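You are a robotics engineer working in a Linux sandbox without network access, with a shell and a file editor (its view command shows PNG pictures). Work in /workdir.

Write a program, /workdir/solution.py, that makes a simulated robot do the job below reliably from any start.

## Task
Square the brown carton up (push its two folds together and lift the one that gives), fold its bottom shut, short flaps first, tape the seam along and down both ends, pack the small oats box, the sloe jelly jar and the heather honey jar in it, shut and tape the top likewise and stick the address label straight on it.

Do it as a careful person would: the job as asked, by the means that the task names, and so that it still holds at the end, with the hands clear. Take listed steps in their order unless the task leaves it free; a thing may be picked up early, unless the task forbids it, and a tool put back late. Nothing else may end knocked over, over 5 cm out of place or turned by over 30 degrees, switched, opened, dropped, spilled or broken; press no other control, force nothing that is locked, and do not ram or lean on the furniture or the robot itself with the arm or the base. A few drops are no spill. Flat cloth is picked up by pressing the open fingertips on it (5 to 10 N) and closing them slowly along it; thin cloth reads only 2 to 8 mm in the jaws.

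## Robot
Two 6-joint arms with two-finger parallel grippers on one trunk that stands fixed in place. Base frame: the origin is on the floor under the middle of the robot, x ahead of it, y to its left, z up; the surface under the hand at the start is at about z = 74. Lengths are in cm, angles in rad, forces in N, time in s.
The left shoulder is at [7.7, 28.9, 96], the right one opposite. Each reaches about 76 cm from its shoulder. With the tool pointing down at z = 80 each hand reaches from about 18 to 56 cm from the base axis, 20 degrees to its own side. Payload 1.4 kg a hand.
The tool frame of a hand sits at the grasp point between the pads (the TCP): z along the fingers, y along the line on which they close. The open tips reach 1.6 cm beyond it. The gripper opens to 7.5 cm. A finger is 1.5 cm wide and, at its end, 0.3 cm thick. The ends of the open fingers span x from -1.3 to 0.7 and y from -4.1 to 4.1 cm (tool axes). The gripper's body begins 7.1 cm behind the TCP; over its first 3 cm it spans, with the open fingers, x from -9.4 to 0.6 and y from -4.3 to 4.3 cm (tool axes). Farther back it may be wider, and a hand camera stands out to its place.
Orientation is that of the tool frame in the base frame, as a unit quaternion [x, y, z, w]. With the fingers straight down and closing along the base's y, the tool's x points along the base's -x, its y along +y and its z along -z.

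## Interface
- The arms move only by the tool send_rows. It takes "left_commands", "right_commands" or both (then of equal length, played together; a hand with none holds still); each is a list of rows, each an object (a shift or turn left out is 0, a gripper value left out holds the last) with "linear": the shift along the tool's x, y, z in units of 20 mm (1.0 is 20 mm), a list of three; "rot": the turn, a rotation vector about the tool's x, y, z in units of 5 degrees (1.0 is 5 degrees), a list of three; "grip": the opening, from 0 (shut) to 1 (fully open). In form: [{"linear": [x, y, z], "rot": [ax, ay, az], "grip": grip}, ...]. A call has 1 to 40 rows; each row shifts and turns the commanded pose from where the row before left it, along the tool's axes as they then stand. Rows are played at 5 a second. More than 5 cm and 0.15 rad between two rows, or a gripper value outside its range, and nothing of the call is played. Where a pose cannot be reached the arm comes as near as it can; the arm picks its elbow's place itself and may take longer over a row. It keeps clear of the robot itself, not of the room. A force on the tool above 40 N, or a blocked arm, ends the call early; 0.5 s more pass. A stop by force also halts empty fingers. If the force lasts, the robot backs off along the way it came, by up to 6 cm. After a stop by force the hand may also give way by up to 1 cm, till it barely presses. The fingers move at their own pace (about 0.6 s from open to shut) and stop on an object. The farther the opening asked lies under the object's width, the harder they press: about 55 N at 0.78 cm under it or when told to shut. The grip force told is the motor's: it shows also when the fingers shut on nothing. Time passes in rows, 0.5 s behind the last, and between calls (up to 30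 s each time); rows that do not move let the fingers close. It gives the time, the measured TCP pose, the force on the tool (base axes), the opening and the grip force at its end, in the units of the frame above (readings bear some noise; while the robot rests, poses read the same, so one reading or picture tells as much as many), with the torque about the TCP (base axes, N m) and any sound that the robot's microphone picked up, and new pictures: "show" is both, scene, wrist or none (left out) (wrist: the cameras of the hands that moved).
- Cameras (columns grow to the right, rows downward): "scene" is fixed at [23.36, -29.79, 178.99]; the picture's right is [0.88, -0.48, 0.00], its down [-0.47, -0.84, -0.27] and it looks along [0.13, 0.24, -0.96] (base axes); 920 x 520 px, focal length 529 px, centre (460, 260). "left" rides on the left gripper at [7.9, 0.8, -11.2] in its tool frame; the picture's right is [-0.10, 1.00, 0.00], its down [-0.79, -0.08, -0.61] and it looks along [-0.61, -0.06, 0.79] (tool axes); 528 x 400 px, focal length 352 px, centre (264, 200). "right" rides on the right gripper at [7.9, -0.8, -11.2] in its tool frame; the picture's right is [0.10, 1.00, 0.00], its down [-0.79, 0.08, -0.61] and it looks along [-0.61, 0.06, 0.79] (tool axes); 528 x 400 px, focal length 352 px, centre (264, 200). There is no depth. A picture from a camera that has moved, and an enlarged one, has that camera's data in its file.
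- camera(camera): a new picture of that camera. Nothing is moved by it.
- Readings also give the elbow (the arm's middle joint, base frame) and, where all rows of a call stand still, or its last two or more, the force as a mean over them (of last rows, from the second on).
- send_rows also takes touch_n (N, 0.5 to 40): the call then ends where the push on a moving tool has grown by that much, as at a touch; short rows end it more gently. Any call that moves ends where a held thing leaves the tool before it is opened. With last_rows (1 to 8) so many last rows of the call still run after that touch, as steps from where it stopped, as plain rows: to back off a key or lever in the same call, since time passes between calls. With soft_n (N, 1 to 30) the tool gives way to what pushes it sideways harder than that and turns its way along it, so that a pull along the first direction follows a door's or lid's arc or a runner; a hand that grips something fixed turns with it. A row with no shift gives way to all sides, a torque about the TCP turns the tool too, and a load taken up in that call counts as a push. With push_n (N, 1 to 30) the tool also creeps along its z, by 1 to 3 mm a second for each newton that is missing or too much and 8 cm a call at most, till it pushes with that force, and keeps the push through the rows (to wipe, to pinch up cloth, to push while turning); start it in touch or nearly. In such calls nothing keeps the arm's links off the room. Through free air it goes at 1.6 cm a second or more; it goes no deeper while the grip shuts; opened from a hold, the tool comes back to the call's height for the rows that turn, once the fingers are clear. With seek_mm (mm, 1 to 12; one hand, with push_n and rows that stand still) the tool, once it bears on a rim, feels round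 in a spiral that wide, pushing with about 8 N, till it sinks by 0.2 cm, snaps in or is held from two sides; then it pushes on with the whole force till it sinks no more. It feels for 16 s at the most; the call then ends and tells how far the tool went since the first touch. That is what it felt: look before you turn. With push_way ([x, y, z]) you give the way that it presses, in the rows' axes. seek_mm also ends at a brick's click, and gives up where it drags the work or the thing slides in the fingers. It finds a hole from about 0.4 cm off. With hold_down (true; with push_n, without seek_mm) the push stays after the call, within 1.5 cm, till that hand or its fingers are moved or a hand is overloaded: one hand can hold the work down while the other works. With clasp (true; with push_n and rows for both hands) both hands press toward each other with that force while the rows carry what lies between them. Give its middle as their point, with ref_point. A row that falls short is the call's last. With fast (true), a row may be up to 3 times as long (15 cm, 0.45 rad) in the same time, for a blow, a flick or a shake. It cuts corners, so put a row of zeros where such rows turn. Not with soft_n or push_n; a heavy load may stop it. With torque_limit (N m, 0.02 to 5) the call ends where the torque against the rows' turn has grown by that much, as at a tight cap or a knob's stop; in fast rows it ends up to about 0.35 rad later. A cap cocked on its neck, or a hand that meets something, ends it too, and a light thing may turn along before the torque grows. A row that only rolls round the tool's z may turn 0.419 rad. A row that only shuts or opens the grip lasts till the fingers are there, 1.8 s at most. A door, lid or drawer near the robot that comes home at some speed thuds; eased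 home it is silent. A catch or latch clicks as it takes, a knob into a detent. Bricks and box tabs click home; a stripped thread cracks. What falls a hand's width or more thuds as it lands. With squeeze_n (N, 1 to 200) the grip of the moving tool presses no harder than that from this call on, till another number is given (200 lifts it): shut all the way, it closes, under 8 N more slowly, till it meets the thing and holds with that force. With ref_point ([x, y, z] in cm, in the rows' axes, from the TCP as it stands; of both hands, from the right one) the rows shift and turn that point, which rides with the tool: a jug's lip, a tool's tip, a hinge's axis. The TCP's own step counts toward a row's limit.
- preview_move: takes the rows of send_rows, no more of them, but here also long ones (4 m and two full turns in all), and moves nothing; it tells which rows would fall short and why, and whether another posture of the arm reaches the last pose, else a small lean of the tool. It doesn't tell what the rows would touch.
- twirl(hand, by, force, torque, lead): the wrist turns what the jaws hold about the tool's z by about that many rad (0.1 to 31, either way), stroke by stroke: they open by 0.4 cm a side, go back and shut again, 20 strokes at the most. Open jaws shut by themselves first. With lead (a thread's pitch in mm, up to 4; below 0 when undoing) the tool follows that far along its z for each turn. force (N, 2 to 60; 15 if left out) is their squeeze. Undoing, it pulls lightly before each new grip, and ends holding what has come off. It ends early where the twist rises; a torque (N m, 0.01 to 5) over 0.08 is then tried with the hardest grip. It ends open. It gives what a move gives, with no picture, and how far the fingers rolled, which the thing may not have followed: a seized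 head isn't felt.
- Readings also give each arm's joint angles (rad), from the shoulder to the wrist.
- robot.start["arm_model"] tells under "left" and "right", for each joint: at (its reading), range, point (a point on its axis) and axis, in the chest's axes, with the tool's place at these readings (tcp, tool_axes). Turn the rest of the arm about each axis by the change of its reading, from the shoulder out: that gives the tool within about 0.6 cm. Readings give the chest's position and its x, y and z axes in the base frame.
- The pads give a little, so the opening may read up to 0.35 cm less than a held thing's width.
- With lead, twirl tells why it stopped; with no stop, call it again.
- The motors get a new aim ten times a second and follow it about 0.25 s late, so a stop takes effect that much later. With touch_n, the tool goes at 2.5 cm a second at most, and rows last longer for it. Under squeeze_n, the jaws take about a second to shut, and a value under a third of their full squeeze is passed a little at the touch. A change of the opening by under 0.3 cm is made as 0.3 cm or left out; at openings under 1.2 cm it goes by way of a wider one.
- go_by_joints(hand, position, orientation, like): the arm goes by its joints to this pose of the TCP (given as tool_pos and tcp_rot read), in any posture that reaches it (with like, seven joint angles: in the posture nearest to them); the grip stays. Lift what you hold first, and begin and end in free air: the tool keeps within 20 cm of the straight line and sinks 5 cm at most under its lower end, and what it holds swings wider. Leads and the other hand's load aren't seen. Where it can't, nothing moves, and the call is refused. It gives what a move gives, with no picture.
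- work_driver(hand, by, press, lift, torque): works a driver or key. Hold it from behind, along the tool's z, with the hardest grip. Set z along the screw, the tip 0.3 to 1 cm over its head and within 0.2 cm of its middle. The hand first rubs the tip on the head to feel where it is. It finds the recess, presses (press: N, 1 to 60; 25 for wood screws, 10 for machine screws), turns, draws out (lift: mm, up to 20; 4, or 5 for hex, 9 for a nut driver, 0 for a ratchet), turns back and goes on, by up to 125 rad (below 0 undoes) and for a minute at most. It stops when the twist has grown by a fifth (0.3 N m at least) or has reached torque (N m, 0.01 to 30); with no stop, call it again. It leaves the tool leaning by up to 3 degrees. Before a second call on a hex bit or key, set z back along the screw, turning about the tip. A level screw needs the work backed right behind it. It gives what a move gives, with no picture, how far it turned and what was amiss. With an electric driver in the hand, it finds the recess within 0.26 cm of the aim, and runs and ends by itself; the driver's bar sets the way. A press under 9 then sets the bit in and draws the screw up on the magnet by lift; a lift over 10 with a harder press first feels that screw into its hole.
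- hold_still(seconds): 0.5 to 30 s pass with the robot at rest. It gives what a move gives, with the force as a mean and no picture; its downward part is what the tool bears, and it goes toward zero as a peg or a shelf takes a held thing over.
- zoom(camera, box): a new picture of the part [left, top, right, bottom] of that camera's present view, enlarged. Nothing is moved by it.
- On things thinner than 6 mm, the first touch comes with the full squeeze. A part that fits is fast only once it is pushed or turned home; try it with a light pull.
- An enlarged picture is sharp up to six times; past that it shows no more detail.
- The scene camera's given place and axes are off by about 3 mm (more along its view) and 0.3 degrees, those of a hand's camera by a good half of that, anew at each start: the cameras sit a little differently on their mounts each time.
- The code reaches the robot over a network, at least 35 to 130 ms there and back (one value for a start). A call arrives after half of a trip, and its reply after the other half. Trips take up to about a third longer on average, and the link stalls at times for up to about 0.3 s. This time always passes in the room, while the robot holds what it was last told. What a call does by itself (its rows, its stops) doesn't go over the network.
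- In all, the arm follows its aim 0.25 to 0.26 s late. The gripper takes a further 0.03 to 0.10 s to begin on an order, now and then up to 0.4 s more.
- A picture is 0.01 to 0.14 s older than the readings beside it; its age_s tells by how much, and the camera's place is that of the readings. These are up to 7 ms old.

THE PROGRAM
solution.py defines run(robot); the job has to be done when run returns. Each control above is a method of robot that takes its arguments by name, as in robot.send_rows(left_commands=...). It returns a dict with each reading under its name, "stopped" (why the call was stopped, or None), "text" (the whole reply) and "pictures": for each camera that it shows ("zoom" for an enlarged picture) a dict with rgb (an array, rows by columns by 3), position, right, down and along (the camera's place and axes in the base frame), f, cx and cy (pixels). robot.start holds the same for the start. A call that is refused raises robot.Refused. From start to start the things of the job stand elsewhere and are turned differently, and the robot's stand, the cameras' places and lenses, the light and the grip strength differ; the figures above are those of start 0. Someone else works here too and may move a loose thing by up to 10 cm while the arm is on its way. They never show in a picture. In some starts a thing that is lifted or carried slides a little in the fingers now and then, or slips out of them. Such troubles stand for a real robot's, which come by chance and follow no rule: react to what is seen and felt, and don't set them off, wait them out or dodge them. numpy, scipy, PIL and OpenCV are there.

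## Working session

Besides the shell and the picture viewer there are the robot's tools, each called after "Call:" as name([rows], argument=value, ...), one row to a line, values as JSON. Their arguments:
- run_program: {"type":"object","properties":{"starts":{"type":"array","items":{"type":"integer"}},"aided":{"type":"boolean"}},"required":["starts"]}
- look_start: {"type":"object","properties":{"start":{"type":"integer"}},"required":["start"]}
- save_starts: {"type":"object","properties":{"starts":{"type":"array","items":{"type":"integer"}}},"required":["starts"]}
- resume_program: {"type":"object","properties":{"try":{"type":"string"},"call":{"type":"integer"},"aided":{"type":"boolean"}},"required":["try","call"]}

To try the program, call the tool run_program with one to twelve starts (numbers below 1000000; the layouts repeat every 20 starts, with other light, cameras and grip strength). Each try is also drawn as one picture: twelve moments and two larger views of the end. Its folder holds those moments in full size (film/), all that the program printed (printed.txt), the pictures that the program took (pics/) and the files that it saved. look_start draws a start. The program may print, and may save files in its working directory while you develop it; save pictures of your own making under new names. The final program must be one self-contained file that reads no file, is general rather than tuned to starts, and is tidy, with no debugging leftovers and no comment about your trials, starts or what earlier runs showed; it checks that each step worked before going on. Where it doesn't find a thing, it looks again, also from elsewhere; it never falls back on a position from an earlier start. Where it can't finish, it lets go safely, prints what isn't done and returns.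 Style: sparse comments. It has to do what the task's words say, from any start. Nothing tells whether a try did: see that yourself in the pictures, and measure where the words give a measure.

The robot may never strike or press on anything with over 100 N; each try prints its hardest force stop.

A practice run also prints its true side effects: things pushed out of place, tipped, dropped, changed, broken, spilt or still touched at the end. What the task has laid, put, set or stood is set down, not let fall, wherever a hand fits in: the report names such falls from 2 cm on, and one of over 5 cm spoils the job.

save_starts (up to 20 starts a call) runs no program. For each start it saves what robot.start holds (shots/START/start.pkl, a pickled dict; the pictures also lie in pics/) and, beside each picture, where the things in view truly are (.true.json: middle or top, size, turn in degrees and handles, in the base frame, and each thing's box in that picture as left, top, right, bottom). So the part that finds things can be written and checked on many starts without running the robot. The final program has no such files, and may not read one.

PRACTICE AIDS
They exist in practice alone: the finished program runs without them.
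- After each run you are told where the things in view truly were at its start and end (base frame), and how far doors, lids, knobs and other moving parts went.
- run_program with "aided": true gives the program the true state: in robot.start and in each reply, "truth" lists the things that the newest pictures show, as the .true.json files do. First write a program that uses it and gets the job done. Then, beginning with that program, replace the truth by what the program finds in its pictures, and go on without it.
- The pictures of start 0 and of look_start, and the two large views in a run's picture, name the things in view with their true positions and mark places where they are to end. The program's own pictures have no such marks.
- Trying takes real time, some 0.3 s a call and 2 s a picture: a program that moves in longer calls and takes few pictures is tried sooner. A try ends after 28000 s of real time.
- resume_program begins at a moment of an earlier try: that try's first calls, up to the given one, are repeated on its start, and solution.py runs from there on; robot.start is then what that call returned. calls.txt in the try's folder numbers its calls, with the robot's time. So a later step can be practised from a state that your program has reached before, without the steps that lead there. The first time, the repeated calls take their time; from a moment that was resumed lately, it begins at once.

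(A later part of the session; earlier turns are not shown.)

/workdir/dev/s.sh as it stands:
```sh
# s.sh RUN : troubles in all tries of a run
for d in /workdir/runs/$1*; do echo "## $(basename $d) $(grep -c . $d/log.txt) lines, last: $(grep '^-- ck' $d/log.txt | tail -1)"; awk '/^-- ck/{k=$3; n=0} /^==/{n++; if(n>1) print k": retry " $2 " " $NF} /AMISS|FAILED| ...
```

Call:
run_program(starts=[42,43,45,46,50,52,54,59], aided=true)

```text
start 42: the program ran to its end; ended at 339 s after 259 calls; force stops 0; side effects: none; picture: runs/117_start42/film.png
truly, at the start (base frame, cm): brown carton middle [34.8, -13.6, 74.2], turned -87.0 degrees; small oats box middle [28.6, 32.1, 75.8], turned -26.0 degrees; brown carton inside top [30.4, -13.8, 81.8], turned -87.0 degrees; sloe jelly jar middle [22.2, 13.4, 77.1], turned 87.0 degrees; heather honey jar middle [35.9, 7.0, 77.1], turned -150.0 degrees; address label middle [44.8, 21.3, 81.5], turned -109.0 degrees; brown carton left wall middle [34.7, -10.0, 74.8], turned to 2.0 degrees (shut 90.0, open 0.0); brown carton left bottom flap middle [26.2, -10.5, 74.8], turned to 0.0 degrees (shut 90.0, open 0.0); brown carton front bottom flap middle [26.0, -14.0, 74.2], turned to 0.0 degrees (shut 90.0, open 0.0); brown carton left top flap middle [43.1, -9.6, 74.8], turned to 0.0 degrees (shut 90.0, open 0.0); brown carton front top flap middle [43.7, -13.1, 74.2], turned to 0.0 degrees (shut 90.0, open 0.0); label feeder middle [47.2, 20.5, 77.7], turned -109.0 degrees; brown carton back wall middle [35.6, -28.5, 75.1], turned to 178.0 degrees (shut 90.0, open 0.0); brown carton back bottom flap middle [26.7, -29.0, 75.1], turned to 0.0 degrees (shut 90.0, open 0.0); brown carton back top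 flap middle [44.5, -28.1, 75.1], turned to 0.0 degrees (shut 90.0, open 0.0); carton leaflet middle [67.3, -13.8, 87.3], turned -94.0 degrees
truly, at the end (base frame, cm): brown carton middle [29.7, -14.7, 86.6], turned -82.0 degrees; small oats box middle [32.6, 27.5, 75.8], turned 78.0 degrees; brown carton inside top [37.3, -13.6, 91.1], turned -82.0 degrees; sloe jelly jar middle [27.5, 14.5, 77.1], turned 47.0 degrees; heather honey jar middle [40.2, 37.2, 77.1], turned -100.0 degrees; address label middle [44.8, 21.3, 81.5], turned -109.0 degrees; brown carton front bottom flap middle [32.7, -14.3, 94.0], turned to 53.3 degrees (shut 90.0, open 0.0); brown carton right bottom flap middle [38.6, -21.2, 91.3], turned to 89.6 degrees (shut 90.0, open 0.0); brown carton right wall middle [39.0, -25.0, 86.6], turned to 87.4 degrees (shut 90.0, open 0.0); brown carton back bottom flap middle [42.0, -13.6, 94.0], turned to 53.2 degrees (shut 90.0, open 0.0); brown carton left bottom flap middle [36.1, -6.7, 91.3], turned to 90.0 degrees (shut 90.0, open 0.0); brown carton left wall middle [35.8, -2.9, 86.6], turned to 87.4 degrees (shut 90.0, open 0.0); brown carton front top flap middle [29.8, -14.7, 77.8], turned to 1.7 degrees (shut 90.0, open 0.0); brown carton back wall middle [45.0, -13.2, 86.6], turned to 92.6 degrees (shut 90.0, open 0.0); brown carton left top flap middle [35.8, -2.8, 78.2], turned to -1.3 degrees (shut 90.0, open 0.0); brown carton back top flap middle [45.0, -13.2, 77.8], turned to 0.4 degrees (shut 90.0, open 0.0)
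truly, parts that move: brown carton left wall turns from 90 (shut) to 0 (open) degrees: 2 at the start, 2 to 135 on the way, 87.4 at the end; brown carton left bottom flap turns from 90 (shut) to 0 (open) degrees: 0 at the start, -1 to 164.8 on the way, 90 at the end; brown carton front bottom flap turns from 90 (shut) to 0 (open) degrees: 0 at the start, -1.9 to 90.3 on the way, 53.3 at the end; brown carton left top flap turns from 90 (shut) to 0 (open) degrees: 0 at the start, -1.3 to 2 on the way, -1.3 at the end; brown carton front top flap turns from 90 (shut) to 0 (open) degrees: 0 at the start, -0.7 to 4.5 on the way, 1.7 at the end; brown carton back wall turns from 90 (shut) to 0 (open) degrees: 178 at the start, 45 to 178 on the way, 92.6 at the end; brown carton back bottom flap turns from 90 (shut) to 0 (open) degrees: 0 at the start, -8.3 to 90.3 on the way, 53.2 at the end; brown carton back top flap turns from 90 (shut) to 0 (open) degrees: 0 at the start, 0 to 2 on the way, 0.4 at the end
FAILED 6 fold and tape the bottom's long flaps a long flap is not down

start 43: the program ran to its end; ended at 1058 s after 688 calls; force stops 0; side effects: none; picture: runs/117_start43/film.png
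truly, at the start (base frame, cm): brown carton middle [41.6, -11.0, 74.2], turned -82.0 degrees; small oats box middle [35.7, 31.1, 75.8], turned 81.0 degrees; brown carton inside top [37.1, -11.6, 81.8], turned -82.0 degrees; sloe jelly jar middle [40.1, 8.2, 77.1], turned -162.0 degrees; heather honey jar middle [53.6, 11.1, 77.1], turned -24.0 degrees; address label middle [46.5, 25.1, 81.5], turned -107.0 degrees; brown carton left bottom flap middle [32.7, -8.7, 74.8], turned to 0.0 degrees (shut 90.0, open 0.0); brown carton front bottom flap middle [32.8, -12.3, 74.2], turned to 0.0 degrees (shut 90.0, open 0.0); brown carton left wall middle [41.1, -7.5, 74.8], turned to 2.0 degrees (shut 90.0, open 0.0); brown carton back bottom flap middle [34.9, -27.1, 75.1], turned to 0.0 degrees (shut 90.0, open 0.0); label feeder middle [49.0, 24.3, 77.7], turned -107.0 degrees; brown carton back wall middle [43.7, -25.8, 75.1], turned to 178.0 degrees (shut 90.0, open 0.0); brown carton left top flap middle [49.5, -6.3, 74.8], turned to 0.0 degrees (shut 90.0, open 0.0); brown carton front top flap middle [50.4, -9.7, 74.2], turned to 0.0 degrees (shut 90.0, open 0.0); brown carton back top flap middle [52.5, -24.6, 75.1], turned to 0.0 degrees (shut 90.0, open 0.0)
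truly, at the end (base frame, cm): brown carton middle [46.8, -11.6, 79.2], turned -85.0 degrees; address label middle [36.3, -12.9, 84.5], turned -177.0 degrees; brown carton right top flap middle [39.7, -20.0, 83.8], turned to 92.0 degrees (shut 90.0, open 0.0); brown carton right wall middle [40.2, -23.8, 79.2], turned to 87.4 degrees (shut 90.0, open 0.0); brown carton back top flap middle [35.4, -13.4, 84.3], turned to 90.3 degrees (shut 90.0, open 0.0); brown carton back wall middle [31.6, -13.7, 79.2], turned to 92.6 degrees (shut 90.0, open 0.0); brown carton right bottom flap middle [39.7, -20.0, 74.5], turned to 89.7 degrees (shut 90.0, open 0.0); brown carton left top flap middle [38.6, -5.3, 83.9], turned to 90.0 degrees (shut 90.0, open 0.0); brown carton front top flap middle [43.0, -12.0, 84.3], turned to 90.3 degrees (shut 90.0, open 0.0); brown carton left wall middle [38.1, -1.6, 79.2], turned to 87.4 degrees (shut 90.0, open 0.0); red tape gun middle [50.3, -53.3, 76.9], turned 27.0 degrees; label feeder middle [49.0, 24.3, 77.7], turned -107.0 degrees
truly, parts that move: brown carton left bottom flap turns from 90 (shut) to 0 (open) degrees: 0 at the start, -0.6 to 165.1 on the way, 89.7 at the end; brown carton front bottom flap turns from 90 (shut) to 0 (open) degrees: 0 at the start, -2.1 to 90.3 on the way, 90 at the end; brown carton left wall turns from 90 (shut) to 0 (open) degrees: 2 at the start, 2 to 135 on the way, 87.4 at the end; brown carton back bottom flap turns from 90 (shut) to 0 (open) degrees: 0 at the start, -8.8 to 90.3 on the way, 90 at the end; brown carton back wall turns from 90 (shut) to 0 (open) degrees: 178 at the start, 45 to 178 on the way, 92.6 at the end; brown carton left top flap turns from 90 (shut) to 0 (open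) degrees: 0 at the start, -53 to 111.9 on the way, 90 at the end; brown carton front top flap turns from 90 (shut) to 0 (open) degrees: 0 at the start, -20.4 to 90.3 on the way, 90.3 at the end; brown carton back top flap turns from 90 (shut) to 0 (open) degrees: 0 at the start, -23.9 to 90.3 on the way, 90.3 at the end
reached 20

start 45: the program ran to its end; ended at 208 s after 166 calls; force stops 0; side effects: none; picture: runs/117_start45/film.png
truly, at the start (base frame, cm): brown carton middle [26.2, -29.3, 74.2], turned -81.0 degrees; small oats box middle [33.4, -0.5, 75.8], turned -38.0 degrees; sloe jelly jar middle [21.3, 6.8, 77.1], turned -121.0 degrees; heather honey jar middle [33.5, 17.6, 77.1], turned -169.0 degrees; address label middle [51.1, 2.1, 81.5], turned -78.0 degrees; brown carton left top flap middle [34.0, -24.5, 74.8], turned to 0.0 degrees (shut 90.0, open 0.0); brown carton left wall middle [25.7, -25.9, 74.8], turned to 2.0 degrees (shut 90.0, open 0.0); brown carton front top flap middle [35.0, -27.9, 74.2], turned to 0.0 degrees (shut 90.0, open 0.0); brown carton left bottom flap middle [17.3, -27.2, 74.8], turned to 0.0 degrees (shut 90.0, open 0.0); brown carton back top flap middle [37.4, -42.7, 75.1], turned to 0.0 degrees (shut 90.0, open 0.0); brown carton back wall middle [28.7, -44.1, 75.1], turned to 178.0 degrees (shut 90.0, open 0.0); brown carton back bottom flap middle [19.9, -45.6, 75.1], turned to 0.0 degrees (shut 90.0, open 0.0); label feeder middle [53.6, 2.6, 77.7], turned -78.0 degrees; carton leaflet middle [63.5, -31.6, 87.3], turned -90.0 degrees; red tape gun middle [39.6, -64.5, 76.9], turned 15.0 degrees
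truly, at the end (base frame, cm): brown carton middle [26.8, -27.2, 74.2], turned -87.0 degrees; small oats box middle [42.5, 15.1, 75.8], turned 20.0 degrees; brown carton inside top [22.4, -27.4, 81.8], turned -87.0 degrees; heather honey jar middle [33.5, 17.6, 77.1], turned -169.0 degrees; address label middle [51.1, 2.1, 81.5], turned -78.0 degrees; brown carton back bottom flap middle [18.7, -42.6, 75.1], turned to 0.0 degrees (shut 90.0, open 0.0); brown carton back wall middle [27.6, -42.2, 75.1], turned to 178.0 degrees (shut 90.0, open 0.0); brown carton front bottom flap middle [17.9, -27.7, 74.2], turned to 0.0 degrees (shut 90.0, open 0.0); brown carton left bottom flap middle [18.1, -24.1, 74.8], turned to 0.0 degrees (shut 90.0, open 0.0); brown carton left wall middle [26.6, -23.7, 74.8], turned to 2.0 degrees (shut 90.0, open 0.0); brown carton back top flap middle [36.5, -41.7, 75.1], turned to 0.0 degrees (shut 90.0, open 0.0); brown carton front top flap middle [35.7, -26.7, 74.2], turned to 0.0 degrees (shut 90.0, open 0.0); brown carton left top flap middle [35.1, -23.3, 74.8], turned to 0.0 degrees (shut 90.0, open 0.0); label feeder middle [53.6, 2.6, 77.7], turned -78.0 degrees; red tape gun middle [39.6, -64.5, 76.9], turned 15.0 degrees
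truly, parts that move: brown carton left top flap turns from 90 (shut) to 0 (open) degrees: 0 at the start, 0 to 0 on the way, 0 at the end; brown carton left wall turns from 90 (shut) to 0 (open) degrees: 2 at the start, 2 to 2 on the way, 2 at the end; brown carton front top flap turns from 90 (shut) to 0 (open) degrees: 0 at the start, 0 to 0 on the way, 0 at the end; brown carton left bottom flap turns from 90 (shut) to 0 (open) degrees: 0 at the start, 0 to 0 on the way, 0 at the end; brown carton back top flap turns from 90 (shut) to 0 (open) degrees: 0 at the start, 0 to 0 on the way, 0 at the end; brown carton back wall turns from 90 (shut) to 0 (open) degrees: 178 at the start, 178 to 178 on the way, 178 at the end; brown carton back bottom flap turns from 90 (shut) to 0 (open) degrees: 0 at the start, 0 to 0 on the way, 0 at the end; brown carton front bottom flap turns from 90 (shut) to 0 (open) degrees: 0 at the start, 0 to 0 on the way, 0 at the end
FAILED 2 open the carton the carton is not where or as it should be

start 46: the program ran to its end; ended at 630 s after 431 calls; force stops 0; side effects: none; picture: runs/117_start46/film.png
truly, at the start (base frame, cm): brown carton middle [29.2, -5.2, 74.2], turned -91.0 degrees; small oats box middle [39.5, 27.8, 75.8], turned 75.0 degrees; brown carton inside top [24.8, -5.1, 81.8], turned -91.0 degrees; sloe jelly jar middle [32.4, 11.4, 77.1], turned 141.0 degrees; heather honey jar middle [23.5, 15.5, 77.1], turned -40.0 degrees; address label middle [55.0, 18.5, 81.5], turned -126.0 degrees; brown carton left wall middle [29.3, -1.7, 74.8], turned to 2.0 degrees (shut 90.0, open 0.0); brown carton left bottom flap middle [20.8, -1.6, 74.8], turned to 0.0 degrees (shut 90.0, open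 0.0); brown carton front bottom flap middle [20.4, -5.1, 74.2], turned to 0.0 degrees (shut 90.0, open 0.0); brown carton back wall middle [29.1, -20.2, 75.1], turned to 178.0 degrees (shut 90.0, open 0.0); brown carton left top flap middle [37.8, -1.7, 74.8], turned to 0.0 degrees (shut 90.0, open 0.0); brown carton front top flap middle [38.1, -5.3, 74.2], turned to 0.0 degrees (shut 90.0, open 0.0); brown carton back bottom flap middle [20.2, -20.1, 75.1], turned to 0.0 degrees (shut 90.0, open 0.0); brown carton back top flap middle [38.0, -20.2, 75.1], turned to 0.0 degrees (shut 90.0, open 0.0); label feeder middle [57.1, 17.0, 77.7], turned -126.0 degrees
truly, at the end (base frame, cm): brown carton middle [37.1, -6.8, 89.5], turned 123.0 degrees; small oats box middle [39.4, 27.3, 75.8], turned 73.0 degrees; brown carton inside top [33.4, -9.2, 81.9], turned 123.0 degrees; sloe jelly jar middle [29.0, 25.3, 77.1], turned 150.0 degrees; heather honey jar middle [23.5, 15.5, 77.1], turned -40.0 degrees; address label middle [55.0, 18.5, 81.5], turned -126.0 degrees; brown carton left bottom flap middle [37.0, -15.3, 82.0], turned to 90.0 degrees (shut 90.0, open 0.0); brown carton left wall middle [43.0, -16.0, 81.8], turned to 87.4 degrees (shut 90.0, open 0.0); brown carton front bottom flap middle [32.9, -9.5, 85.7], turned to 90.2 degrees (shut 90.0, open 0.0); red tape gun middle [39.3, -50.9, 76.9], turned 18.0 degrees; brown carton back bottom flap middle [32.5, -9.0, 78.0], turned to 90.3 degrees (shut 90.0, open 0.0); brown carton left top flap middle [50.2, -11.4, 81.8], turned to -0.8 degrees (shut 90.0, open 0.0); brown carton right wall middle [30.9, 2.9, 81.8], turned to 87.4 degrees (shut 90.0, open 0.0); brown carton right top flap middle [38.1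, 7.4, 81.9], turned to 0.6 degrees (shut 90.0, open 0.0); brown carton front top flap middle [44.6, -2.0, 89.5], turned to -0.2 degrees (shut 90.0, open 0.0); brown carton right bottom flap middle [29.0, -2.9, 81.7], turned to 90.0 degrees (shut 90.0, open 0.0)
truly, parts that move: brown carton left wall turns from 90 (shut) to 0 (open) degrees: 2 at the start, 2 to 135 on the way, 87.4 at the end; brown carton left bottom flap turns from 90 (shut) to 0 (open) degrees: 0 at the start, -2 to 171.5 on the way, 90 at the end; brown carton front bottom flap turns from 90 (shut) to 0 (open) degrees: 0 at the start, -0.2 to 90.3 on the way, 90.2 at the end; brown carton back wall turns from 90 (shut) to 0 (open) degrees: 178 at the start, 45 to 178 on the way, 92.6 at the end; brown carton left top flap turns from 90 (shut) to 0 (open) degrees: 0 at the start, -1 to 5.1 on the way, -0.8 at the end; brown carton front top flap turns from 90 (shut) to 0 (open) degrees: 0 at the start, -0.2 to 7.3 on the way, -0.2 at the end; brown carton back bottom flap turns from 90 (shut) to 0 (open) degrees: 0 at the start, -9.1 to 90.3 on the way, 90.3 at the end; brown carton back top flap turns from 90 (shut) to 0 (open) degrees: 0 at the start, -2.5 to 2.6 on the way, 1.1 at the end
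FAILED 12 pack the oats stopped in row 5 (left hand): the held thing left the tool; the commanded pose is now the measured one

start 50: the program ran to its end; ended at 649 s after 444 calls; force stops 0; side effects: none; picture: runs/117_start50/film.png
truly, at the start (base frame, cm): brown carton middle [37.7, -29.7, 74.2], turned -116.0 degrees; small oats box middle [37.0, 12.7, 75.8], turned 154.0 degrees; brown carton inside top [33.7, -27.7, 81.8], turned -116.0 degrees; sloe jelly jar middle [26.6, -3.3, 77.1], turned -102.0 degrees; heather honey jar middle [25.5, 7.6, 77.1], turned -49.0 degrees; address label middle [51.8, -4.0, 81.5], turned -71.0 degrees; brown carton left bottom flap middle [31.6, -22.8, 74.8], turned to 0.0 degrees (shut 90.0, open 0.0); brown carton front bottom flap middle [29.7, -25.8, 74.2], turned to 0.0 degrees (shut 90.0, open 0.0); brown carton left wall middle [39.2, -26.5, 74.8], turned to 2.0 degrees (shut 90.0, open 0.0); brown carton back bottom flap middle [23.2, -39.3, 75.1], turned to 0.0 degrees (shut 90.0, open 0.0); brown carton left top flap middle [46.9, -30.2, 74.8], turned to 0.0 degrees (shut 90.0, open 0.0); brown carton back wall middle [31.1, -43.2, 75.1], turned to 178.0 degrees (shut 90.0, open 0.0); brown carton front top flap middle [45.7, -33.6, 74.2], turned to 0.0 degrees (shut 90.0, open 0.0); label feeder middle [54.3, -3.1, 77.7], turned -71.0 degrees; brown carton right bottom flap middle [22.0, -42.6, 74.4], turned to -0.0 degrees (shut 90.0, open 0.0); brown carton right wall middle [29.6, -46.3, 74.4], turned to 2.0 degrees (shut 90.0, open 0.0)
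truly, at the end (base frame, cm): brown carton middle [31.6, -18.4, 79.2], turned 103.0 degrees; small oats box middle [37.0, 12.7, 75.8], turned 154.0 degrees; sloe jelly jar middle [44.0, 22.0, 77.1], turned -93.0 degrees; heather honey jar middle [34.1, 24.3, 77.1], turned -38.0 degrees; address label middle [51.8, -4.0, 81.5], turned -71.0 degrees; brown carton left top flap middle [41.6, -27.3, 87.7], turned to -0.8 degrees (shut 90.0, open 0.0); brown carton front top flap middle [31.7, -18.4, 88.1], turned to 1.0 degrees (shut 90.0, open 0.0); brown carton left wall middle [41.6, -27.2, 79.2], turned to 87.4 degrees (shut 90.0, open 0.0); brown carton left bottom flap middle [40.5, -23.6, 74.7], turned to 92.5 degrees (shut 90.0, open 0.0); brown carton back top flap middle [46.4, -14.3, 88.1], turned to 0.9 degrees (shut 90.0, open 0.0); brown carton front bottom flap middle [35.3, -17.5, 74.2], turned to 90.3 degrees (shut 90.0, open 0.0); brown carton right top flap middle [36.4, -5.5, 87.7], turned to 0.8 degrees (shut 90.0, open 0.0); brown carton back wall middle [46.4, -14.3, 79.2], turned to 92.6 degrees (shut 90.0, open 0.0); brown carton back bottom flap middle [42.7, -15.1, 74.2], turned to 90.3 degrees (shut 90.0, open 0.0); brown carton right wall middle [36.5, -5.5, 79.2], turned to 87.4 degrees (shut 90.0, open 0.0); brown carton right bottom flap middle [37.5, -9.1, 74.7], turned to 92.0 degrees (shut 90.0, open 0.0)
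truly, parts that move: brown carton left bottom flap turns from 90 (shut) to 0 (open) degrees: 0 at the start, -5.6 to 171 on the way, 92.5 at the end; brown carton front bottom flap turns from 90 (shut) to 0 (open) degrees: 0 at the start, -19.5 to 90.4 on the way, 90.3 at the end; brown carton left wall turns from 90 (shut) to 0 (open) degrees: 2 at the start, 2 to 135 on the way, 87.4 at the end; brown carton back bottom flap turns from 90 (shut) to 0 (open) degrees: 0 at the start, -15.4 to 90.4 on the way, 90.3 at the end; brown carton left top flap turns from 90 (shut) to 0 (open) degrees: 0 at the start, -0.8 to 1.2 on the way, -0.8 at the end; brown carton back wall turns from 90 (shut) to 0 (open) degrees: 178 at the start, 45 to 178 on the way, 92.6 at the end; brown carton front top flap turns from 90 (shut) to 0 (open) degrees: 0 at the start, -0.1 to 5.3 on the way, 1 at the end; brown carton right bottom flap turns from 90 (shut) to 0 (open) degrees: -0 at the start, -4.3 to 172 on the way, 92 at the end
FAILED 10 stand it on its bottom the carton is not where or as it should be

start 52: the program ran to its end; ended at 109 s after 74 calls; force stops 0; side effects: none; picture: runs/117_start52/film.png
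truly, at the start (base frame, cm): brown carton middle [49.4, -14.4, 74.2], turned -58.0 degrees; small oats box middle [70.7, 4.4, 75.8], turned -80.0 degrees; brown carton inside top [45.6, -16.7, 81.8], turned -58.0 degrees; sloe jelly jar middle [41.1, 7.0, 77.1], turned 58.0 degrees; heather honey jar middle [41.6, 19.0, 77.1], turned 121.0 degrees; address label middle [55.5, 17.2, 81.5], turned -78.0 degrees; brown carton left bottom flap middle [40.4, -15.9, 74.8], turned to 0.0 degrees (shut 90.0, open 0.0); brown carton front bottom flap middle [41.9, -19.0, 74.2], turned to 0.0 degrees (shut 90.0, open 0.0); brown carton left wall middle [47.6, -11.4, 74.8], turned to 2.0 degrees (shut 90.0, open 0.0); brown carton left top flap middle [54.8, -6.9, 74.8], turned to 0.0 degrees (shut 90.0, open 0.0); brown carton front top flap middle [57.0, -9.7, 74.2], turned to 0.0 degrees (shut 90.0, open 0.0); brown carton back bottom flap middle [49.8, -31.8, 75.1], turned to 0.0 degrees (shut 90.0, open 0.0); brown carton back wall middle [57.3, -27.1, 75.1], turned to 178.0 degrees (shut 90.0, open 0.0); brown carton back top flap middle [64.9, -22.4, 75.1], turned to 0.0 degrees (shut 90.0, open 0.0); label feeder middle [58.0, 17.8, 77.7], turned -78.0 degrees
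truly, at the end (base frame, cm): small oats box middle [69.0, 4.6, 75.8], turned -76.0 degrees; brown carton inside top [45.6, -16.7, 81.8], turned -58.0 degrees; sloe jelly jar middle [38.7, 29.3, 77.1], turned 88.0 degrees; address label middle [55.5, 17.2, 81.5], turned -78.0 degrees; label feeder middle [58.0, 17.8, 77.7], turned -78.0 degrees; brown carton left top flap middle [54.8, -6.9, 74.8], turned to 0.0 degrees (shut 90.0, open 0.0); brown carton front top flap middle [57.0, -9.7, 74.2], turned to 0.0 degrees (shut 90.0, open 0.0); brown carton left wall middle [47.6, -11.4, 74.8], turned to 2.0 degrees (shut 90.0, open 0.0); brown carton back bottom flap middle [49.8, -31.8, 75.1], turned to 0.0 degrees (shut 90.0, open 0.0); brown carton left bottom flap middle [40.4, -15.9, 74.8], turned to 0.0 degrees (shut 90.0, open 0.0); brown carton right bottom flap middle [52.0, -34.5, 74.4], turned to -0.0 degrees (shut 90.0, open 0.0); brown carton front bottom flap middle [41.9, -19.0, 74.2], turned to 0.0 degrees (shut 90.0, open 0.0); brown carton back top flap middle [64.9, -22.4, 75.1], turned to 0.0 degrees (shut 90.0, open 0.0); brown carton back wall middle [57.3, -27.1, 75.1], turned to 178.0 degrees (shut 90.0, open 0.0); red tape gun middle [59.1, -59.6, 76.9], turned 27.0 degrees; carton leaflet middle [88.4, -22.7, 87.3], turned -97.0 degrees
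truly, parts that move: brown carton left bottom flap turns from 90 (shut) to 0 (open) degrees: 0 at the start, 0 to 0 on the way, 0 at the end; brown carton front bottom flap turns from 90 (shut) to 0 (open) degrees: 0 at the start, 0 to 0 on the way, 0 at the end; brown carton left wall turns from 90 (shut) to 0 (open) degrees: 2 at the start, 2 to 2 on the way, 2 at the end; brown carton left top flap turns from 90 (shut) to 0 (open) degrees: 0 at the start, 0 to 0 on the way, 0 at the end; brown carton front top flap turns from 90 (shut) to 0 (open) degrees: 0 at the start, 0 to 0 on the way, 0 at the end; brown carton back bottom flap turns from 90 (shut) to 0 (open) degrees: 0 at the start, 0 to 0 on the way, 0 at the end; brown carton back wall turns from 90 (shut) to 0 (open) degrees: 178 at the start, 178 to 178 on the way, 178 at the end; brown carton back top flap turns from 90 (shut) to 0 (open) degrees: 0 at the start, 0 to 0 on the way, 0 at the end
FAILED 1 make room it did not work

start 54: the program ran to its end; ended at 865 s after 641 calls; force stops 0; side effects: parcel front top is still touched; picture: runs/117_start54/film.png
truly, at the start (base frame, cm): small oats box middle [58.0, 0.4, 75.8], turned -177.0 degrees; brown carton inside top [47.3, -15.5, 81.8], turned -90.0 degrees; sloe jelly jar middle [53.6, 17.6, 77.1], turned 177.0 degrees; heather honey jar middle [46.6, 7.9, 77.1], turned -158.0 degrees; address label middle [62.8, 13.0, 81.5], turned -90.0 degrees; brown carton front bottom flap middle [42.9, -15.5, 74.2], turned to 0.0 degrees (shut 90.0, open 0.0); brown carton back bottom flap middle [42.9, -30.5, 75.1], turned to 0.0 degrees (shut 90.0, open 0.0); brown carton left bottom flap middle [43.3, -12.0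, 74.8], turned to 0.0 degrees (shut 90.0, open 0.0); brown carton left wall middle [51.8, -12.0, 74.8], turned to 2.0 degrees (shut 90.0, open 0.0); brown carton back wall middle [51.8, -30.5, 75.1], turned to 178.0 degrees (shut 90.0, open 0.0); brown carton left top flap middle [60.3, -12.0, 74.8], turned to 0.0 degrees (shut 90.0, open 0.0); brown carton front top flap middle [60.7, -15.5, 74.2], turned to 0.0 degrees (shut 90.0, open 0.0); brown carton back top flap middle [60.7, -30.5, 75.1], turned to 0.0 degrees (shut 90.0, open 0.0)
truly, at the end (base frame, cm): brown carton middle [30.4, -22.7, 78.3], turned 169.0 degrees; small oats box middle [39.8, 23.5, 75.8], turned 161.0 degrees; brown carton inside top [33.3, -15.1, 74.6], turned 169.0 degrees; sloe jelly jar middle [53.6, 17.6, 77.1], turned 177.0 degrees; heather honey jar middle [40.8, 13.6, 77.1], turned -149.0 degrees; address label middle [62.8, 13.0, 81.5], turned -90.0 degrees; brown carton front top flap middle [27.0, -22.7, 86.5], turned to 0.4 degrees (shut 90.0, open 0.0); brown carton left top flap middle [38.4, -17.1, 90.7], turned to -0.4 degrees (shut 90.0, open 0.0); brown carton right top flap middle [19.1, -13.2, 82.6], turned to 17.7 degrees (shut 90.0, open 0.0); brown carton left wall middle [41.5, -17.1, 82.8], turned to 87.4 degrees (shut 90.0, open 0.0); brown carton front bottom flap middle [32.9, -18.9, 73.8], turned to 90.2 degrees (shut 90.0, open 0.0); brown carton back top flap middle [29.0, -7.5, 87.3], turned to 0.4 degrees (shut 90.0, open 0.0); brown carton left bottom flap middle [39.8, -16.5, 77.0], turned to 89.9 degrees (shut 90.0, open 0.0); brown carton right wall middle [21.1, -13.1, 74.5], turned to 87.4 degrees (shut 90.0, open 0.0); brown carton right bottom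 flap middle [26.4, -13.6, 71.6], turned to 89.9 degrees (shut 90.0, open 0.0); brown carton back wall middle [32.3, -7.5, 79.1], turned to 92.6 degrees (shut 90.0, open 0.0)
truly, parts that move: brown carton front bottom flap turns from 90 (shut) to 0 (open) degrees: 0 at the start, -3 to 90.4 on the way, 90.2 at the end; brown carton back bottom flap turns from 90 (shut) to 0 (open) degrees: 0 at the start, -7.6 to 90.4 on the way, 90.3 at the end; brown carton left bottom flap turns from 90 (shut) to 0 (open) degrees: 0 at the start, -0.9 to 164.8 on the way, 89.9 at the end; brown carton left wall turns from 90 (shut) to 0 (open) degrees: 2 at the start, 2 to 135 on the way, 87.4 at the end; brown carton back wall turns from 90 (shut) to 0 (open) degrees: 178 at the start, 45 to 178 on the way, 92.6 at the end; brown carton left top flap turns from 90 (shut) to 0 (open) degrees: 0 at the start, -1.1 to 0 on the way, -0.4 at the end; brown carton front top flap turns from 90 (shut) to 0 (open) degrees: 0 at the start, -1.5 to 2.7 on the way, 0.4 at the end; brown carton back top flap turns from 90 (shut) to 0 (open) degrees: 0 at the start, 0 to 3 on the way, 0.4 at the end
FAILED 9 lay it on its side the carton is not where or as it should be

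start 59: the program ran to its end; ended at 574 s after 415 calls; force stops 0; side effects: parcel right top is still touched; picture: runs/117_start59/film.png
truly, at the start (base frame, cm): small oats box middle [54.9, -5.8, 75.8], turned -6.0 degrees; brown carton inside top [48.7, -24.1, 81.8], turned -88.0 degrees; sloe jelly jar middle [33.0, 0.1, 77.1], turned -14.0 degrees; heather honey jar middle [39.1, 9.5, 77.1], turned -95.0 degrees; address label middle [57.8, 8.0, 81.5], turned -90.0 degrees; brown carton left bottom flap middle [44.5, -20.8, 74.8], turned to 0.0 degrees (shut 90.0, open 0.0); brown carton front bottom flap middle [44.2, -24.3, 74.2], turned to 0.0 degrees (shut 90.0, open 0.0); brown carton left wall middle [53.0, -20.4, 74.8], turned to 2.0 degrees (shut 90.0, open 0.0); brown carton back bottom flap middle [44.8, -39.3, 75.1], turned to 0.0 degrees (shut 90.0, open 0.0); brown carton left top flap middle [61.5, -20.1, 74.8], turned to 0.0 degrees (shut 90.0, open 0.0); brown carton back wall middle [53.7, -38.9, 75.1], turned to 178.0 degrees (shut 90.0, open 0.0); brown carton front top flap middle [62.0, -23.6, 74.2], turned to 0.0 degrees (shut 90.0, open 0.0)
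truly, at the end (base frame, cm): small oats box middle [46.2, 17.2, 75.8], turned -18.0 degrees; sloe jelly jar middle [34.6, 27.0, 77.1], turned 25.0 degrees; heather honey jar middle [36.9, 17.0, 77.1], turned -70.0 degrees; address label middle [57.8, 8.0, 81.5], turned -90.0 degrees; brown carton left wall middle [30.1, -27.1, 82.1], turned to 89.0 degrees (shut 90.0, open 0.0); brown carton left top flap middle [21.7, -27.6, 81.0], turned to -1.0 degrees (shut 90.0, open 0.0); brown carton back wall middle [28.4, -15.8, 89.6], turned to 91.0 degrees (shut 90.0, open 0.0); brown carton back top flap middle [19.6, -16.3, 88.4], turned to 0.8 degrees (shut 90.0, open 0.0); brown carton back bottom flap middle [33.9, -15.5, 86.5], turned to 90.2 degrees (shut 90.0, open 0.0); brown carton front bottom flap middle [35.0, -15.8, 78.9], turned to 90.2 degrees (shut 90.0, open 0.0); brown carton front top flap middle [21.7, -16.5, 73.2], turned to 0.4 degrees (shut 90.0, open 0.0); brown carton right bottom flap middle [33.7, -8.3, 82.7], turned to 89.9 degrees (shut 90.0, open 0.0); brown carton right wall middle [28.9, -4.8, 81.9], turned to 89.0 degrees (shut 90.0, open 0.0); brown carton right top flap middle [20.5, -5.3, 80.8], turned to 1.1 degrees (shut 90.0, open 0.0); red tape gun middle [49.6, -63.9, 76.9], turned 15.0 degrees
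truly, parts that move: brown carton left bottom flap turns from 90 (shut) to 0 (open) degrees: 0 at the start, -0.4 to 171.8 on the way, 90.4 at the end; brown carton front bottom flap turns from 90 (shut) to 0 (open) degrees: 0 at the start, -1 to 90.4 on the way, 90.2 at the end; brown carton left wall turns from 90 (shut) to 0 (open) degrees: 2 at the start, 2 to 135 on the way, 89 at the end; brown carton back bottom flap turns from 90 (shut) to 0 (open) degrees: 0 at the start, -7.4 to 90.4 on the way, 90.2 at the end; brown carton left top flap turns from 90 (shut) to 0 (open) degrees: 0 at the start, -1.3 to 1.6 on the way, -1 at the end; brown carton back wall turns from 90 (shut) to 0 (open) degrees: 178 at the start, 45 to 178 on the way, 91 at the end; brown carton front top flap turns from 90 (shut) to 0 (open) degrees: 0 at the start, 0 to 4.5 on the way, 0.4 at the end; brown carton back top flap turns from 90 (shut) to 0 (open) degrees: 0 at the start, 0 to 3.6 on the way, 0.8 at the end
FAILED 10 stand it on its bottom a way was out of reach
```

```bash
cd /workdir/dev; N=10 W=150 ./s.sh 117
```

```text
## 117_start42 104 lines, last: -- ck 6 call 204 real 384
6: AMISS a long flap is not down
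6: retry shut_long t313
6: AMISS a long flap is not down
6: retry shut_long t326
6: AMISS a long flap is not down
6:FAILED a long flap is not down
## 117_start43 294 lines, last: -- ck 19 call 652 real 1529
1: ! tight way 0.1 ('left', 'reach:1.7')
10: ! tight way 0.5 ('right', 'self:0.2')
12: ! tight way 0.8 ('left', 'reach:1.1')
13: ! tight way 0.0 ('left', 'b-11:-0.1')
13: ! tight way 0.9 ('left', 'reach:1.1')
14: ! tight way 0.9 ('left', 'reach:1.1')
14: ! tight way 0.1 ('left', 'reach:1.1')
16: ! tight way 1.2 ('left', 'stand:0.5')
## 117_start45 75 lines, last: -- ck 2 call 65 real 122
1: ! tight way 0.7 ('left', 'stand:0.0')
2: ! stop 123.4 out of reach ["left hand out of reach, approached as far as the arm can: row 8 (row 8: BODY; short by 0.8 cm and 0.017 rad)"]
2: ! stop 124.2 out of reach ["left hand out of reach, approached as far as the arm can: row 1 (row 1: BODY; short by 0.4 cm and 0.017 rad)"]
2: ! stop 125.0 out of reach ["left hand out of reach, approached as far as the arm can: row 1 (row 1: BODY; short by 0.5 cm and 0.017 rad)"]
2: ! stop 125.8 out of reach ["left hand out of reach, approached as far as the arm can: row 1 (row 1: BODY; short by 0.5 cm and 0.017 rad)"]
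2: ! stop 126.7 out of reach ["left hand out of reach, approached as far as the arm can: row 1 (row 1: BODY; short by 0.6 cm and 0.0 rad)"]
2: ! tight way 0.1 ('left', 'stand:-0.6') ('right', 'j3:3.0')
2: retry open_up t138
2: ! stop 179.7 out of reach ["left hand out of reach, approached as far as the arm can: row 2 (row 2: BODY; short by 0.5 cm and 0.017 rad)"]
2: ! stop 180.5 out of reach ["left hand out of reach, approached as far as the arm can: row 1 (row 1: BODY; short by 0.7 cm and 0.035 rad)"]
## 117_start46 194 lines, last: -- ck 12 call 362 real 788
9: retry lay_over t459
12: ! stop 540.8 stopped in row 5 (left hand): the held thing left the tool; the commanded pose is now the measured one []
12: AMISS stopped in row 5 (left hand): the held thing left the tool; the commanded pose is now the measured o
12: retry pack t549
12: ! tight way 0.5 ('left', 'reach:1.5')
12: wide search 0.27294558 0.2599814895390465
12: AMISS the carton is not where or as it should be
12: ! tight way 0.5 ('left', 'reach:1.3')
12: retry pack t607
12: ! stop 621.6 stopped in row 5 (left hand): the held thing left the tool; the commanded pose is now the measured one []
## 117_start50 186 lines, last: -- ck 10 call 399 real 914
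5: ! tight way 1.7 ('right', 'other:0.3')
6: ! tight way 1.2 ('left', 'stand:-0.3')
7: ! tight way 0.4 ('left', 'stand:1.6') ('right', 'j3:1.8')
8: wide search 0.394203 0.11817102199670419
10: ! tight way 0.2 ('right', 'self:-0.8')
10: ! stop 623.2 stopped in row 15 (right hand): the held thing left the tool; the commanded pose is now the measured one []
10: AMISS stopped in row 15 (right hand): the held thing left the tool; the commanded pose is now the measured
10: retry set_upright t631
10: wide search 0.3023348 0.27680625797512337
10: AMISS the carton is not where or as it should be
## 117_start52 29 lines, last: -- ck 1 call 23 real 57
1: retry prepare t84
1: retry prepare t96
1:FAILED it did not work
## 117_start54 285 lines, last: -- ck 9 call 575 real 1218
6: ! stop 296.2 stopped in row 4 (right hand): the held thing left the tool; the commanded pose is now the measured one []
6: AMISS stopped in row 4 (right hand): the held thing left the tool; the commanded pose is now the measured 
6: retry shut_long t307
6: retry shut_long t387
7: ! stop 503.8 stopped in row 15 (left hand): the arm was blocked (hand on something outside); the commanded pose is now the ['left hand out of reach
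7: AMISS stopped in row 15 (left hand): the arm was blocked (hand on something outside); the commanded pose i
7: retry turn_round t510
7: wide search 0.45815027 0.1400548544613058
7: ! stop 533.7 out of reach ['left hand out of reach, approached as far as the arm can: row 13 (row 13: the arm would meet the other arm; short by 0.
7: ! stop 534.5 stopped in row 1 (left hand): the arm was blocked (arm near the other arm); the commanded pose is now the meas ['left hand out of reac
## 117_start59 182 lines, last: -- ck 10 call 381 real 792
9: wide search 0.4017827 0.16277749680400547
10: ! stop 539.8 out of reach ["right hand out of reach, approached as far as the arm can: row 11 (row 11: BODY; short by 1.7 cm and 0.035 rad)"]
10: ! stop 540.7 out of reach ["right hand out of reach, approached as far as the arm can: row 1 (row 1: BODY; short by 2.0 cm and 0.052 rad)"]
10: AMISS a way was out of reach
10: retry set_upright t546
10: wide search 0.38650057 0.20959713251422368
10: ! stop 554.9 out of reach ["right hand out of reach, approached as far as the arm can: row 13 (row 13: BODY; short by 1.3 cm and 0.035 rad)"]
10: ! stop 555.8 out of reach ["right hand out of reach, approached as far as the arm can: row 1 (row 1: BODY; short by 1.1 cm and 0.017 rad)"]
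10: AMISS a way was out of reach
10: retry set_upright t562
```

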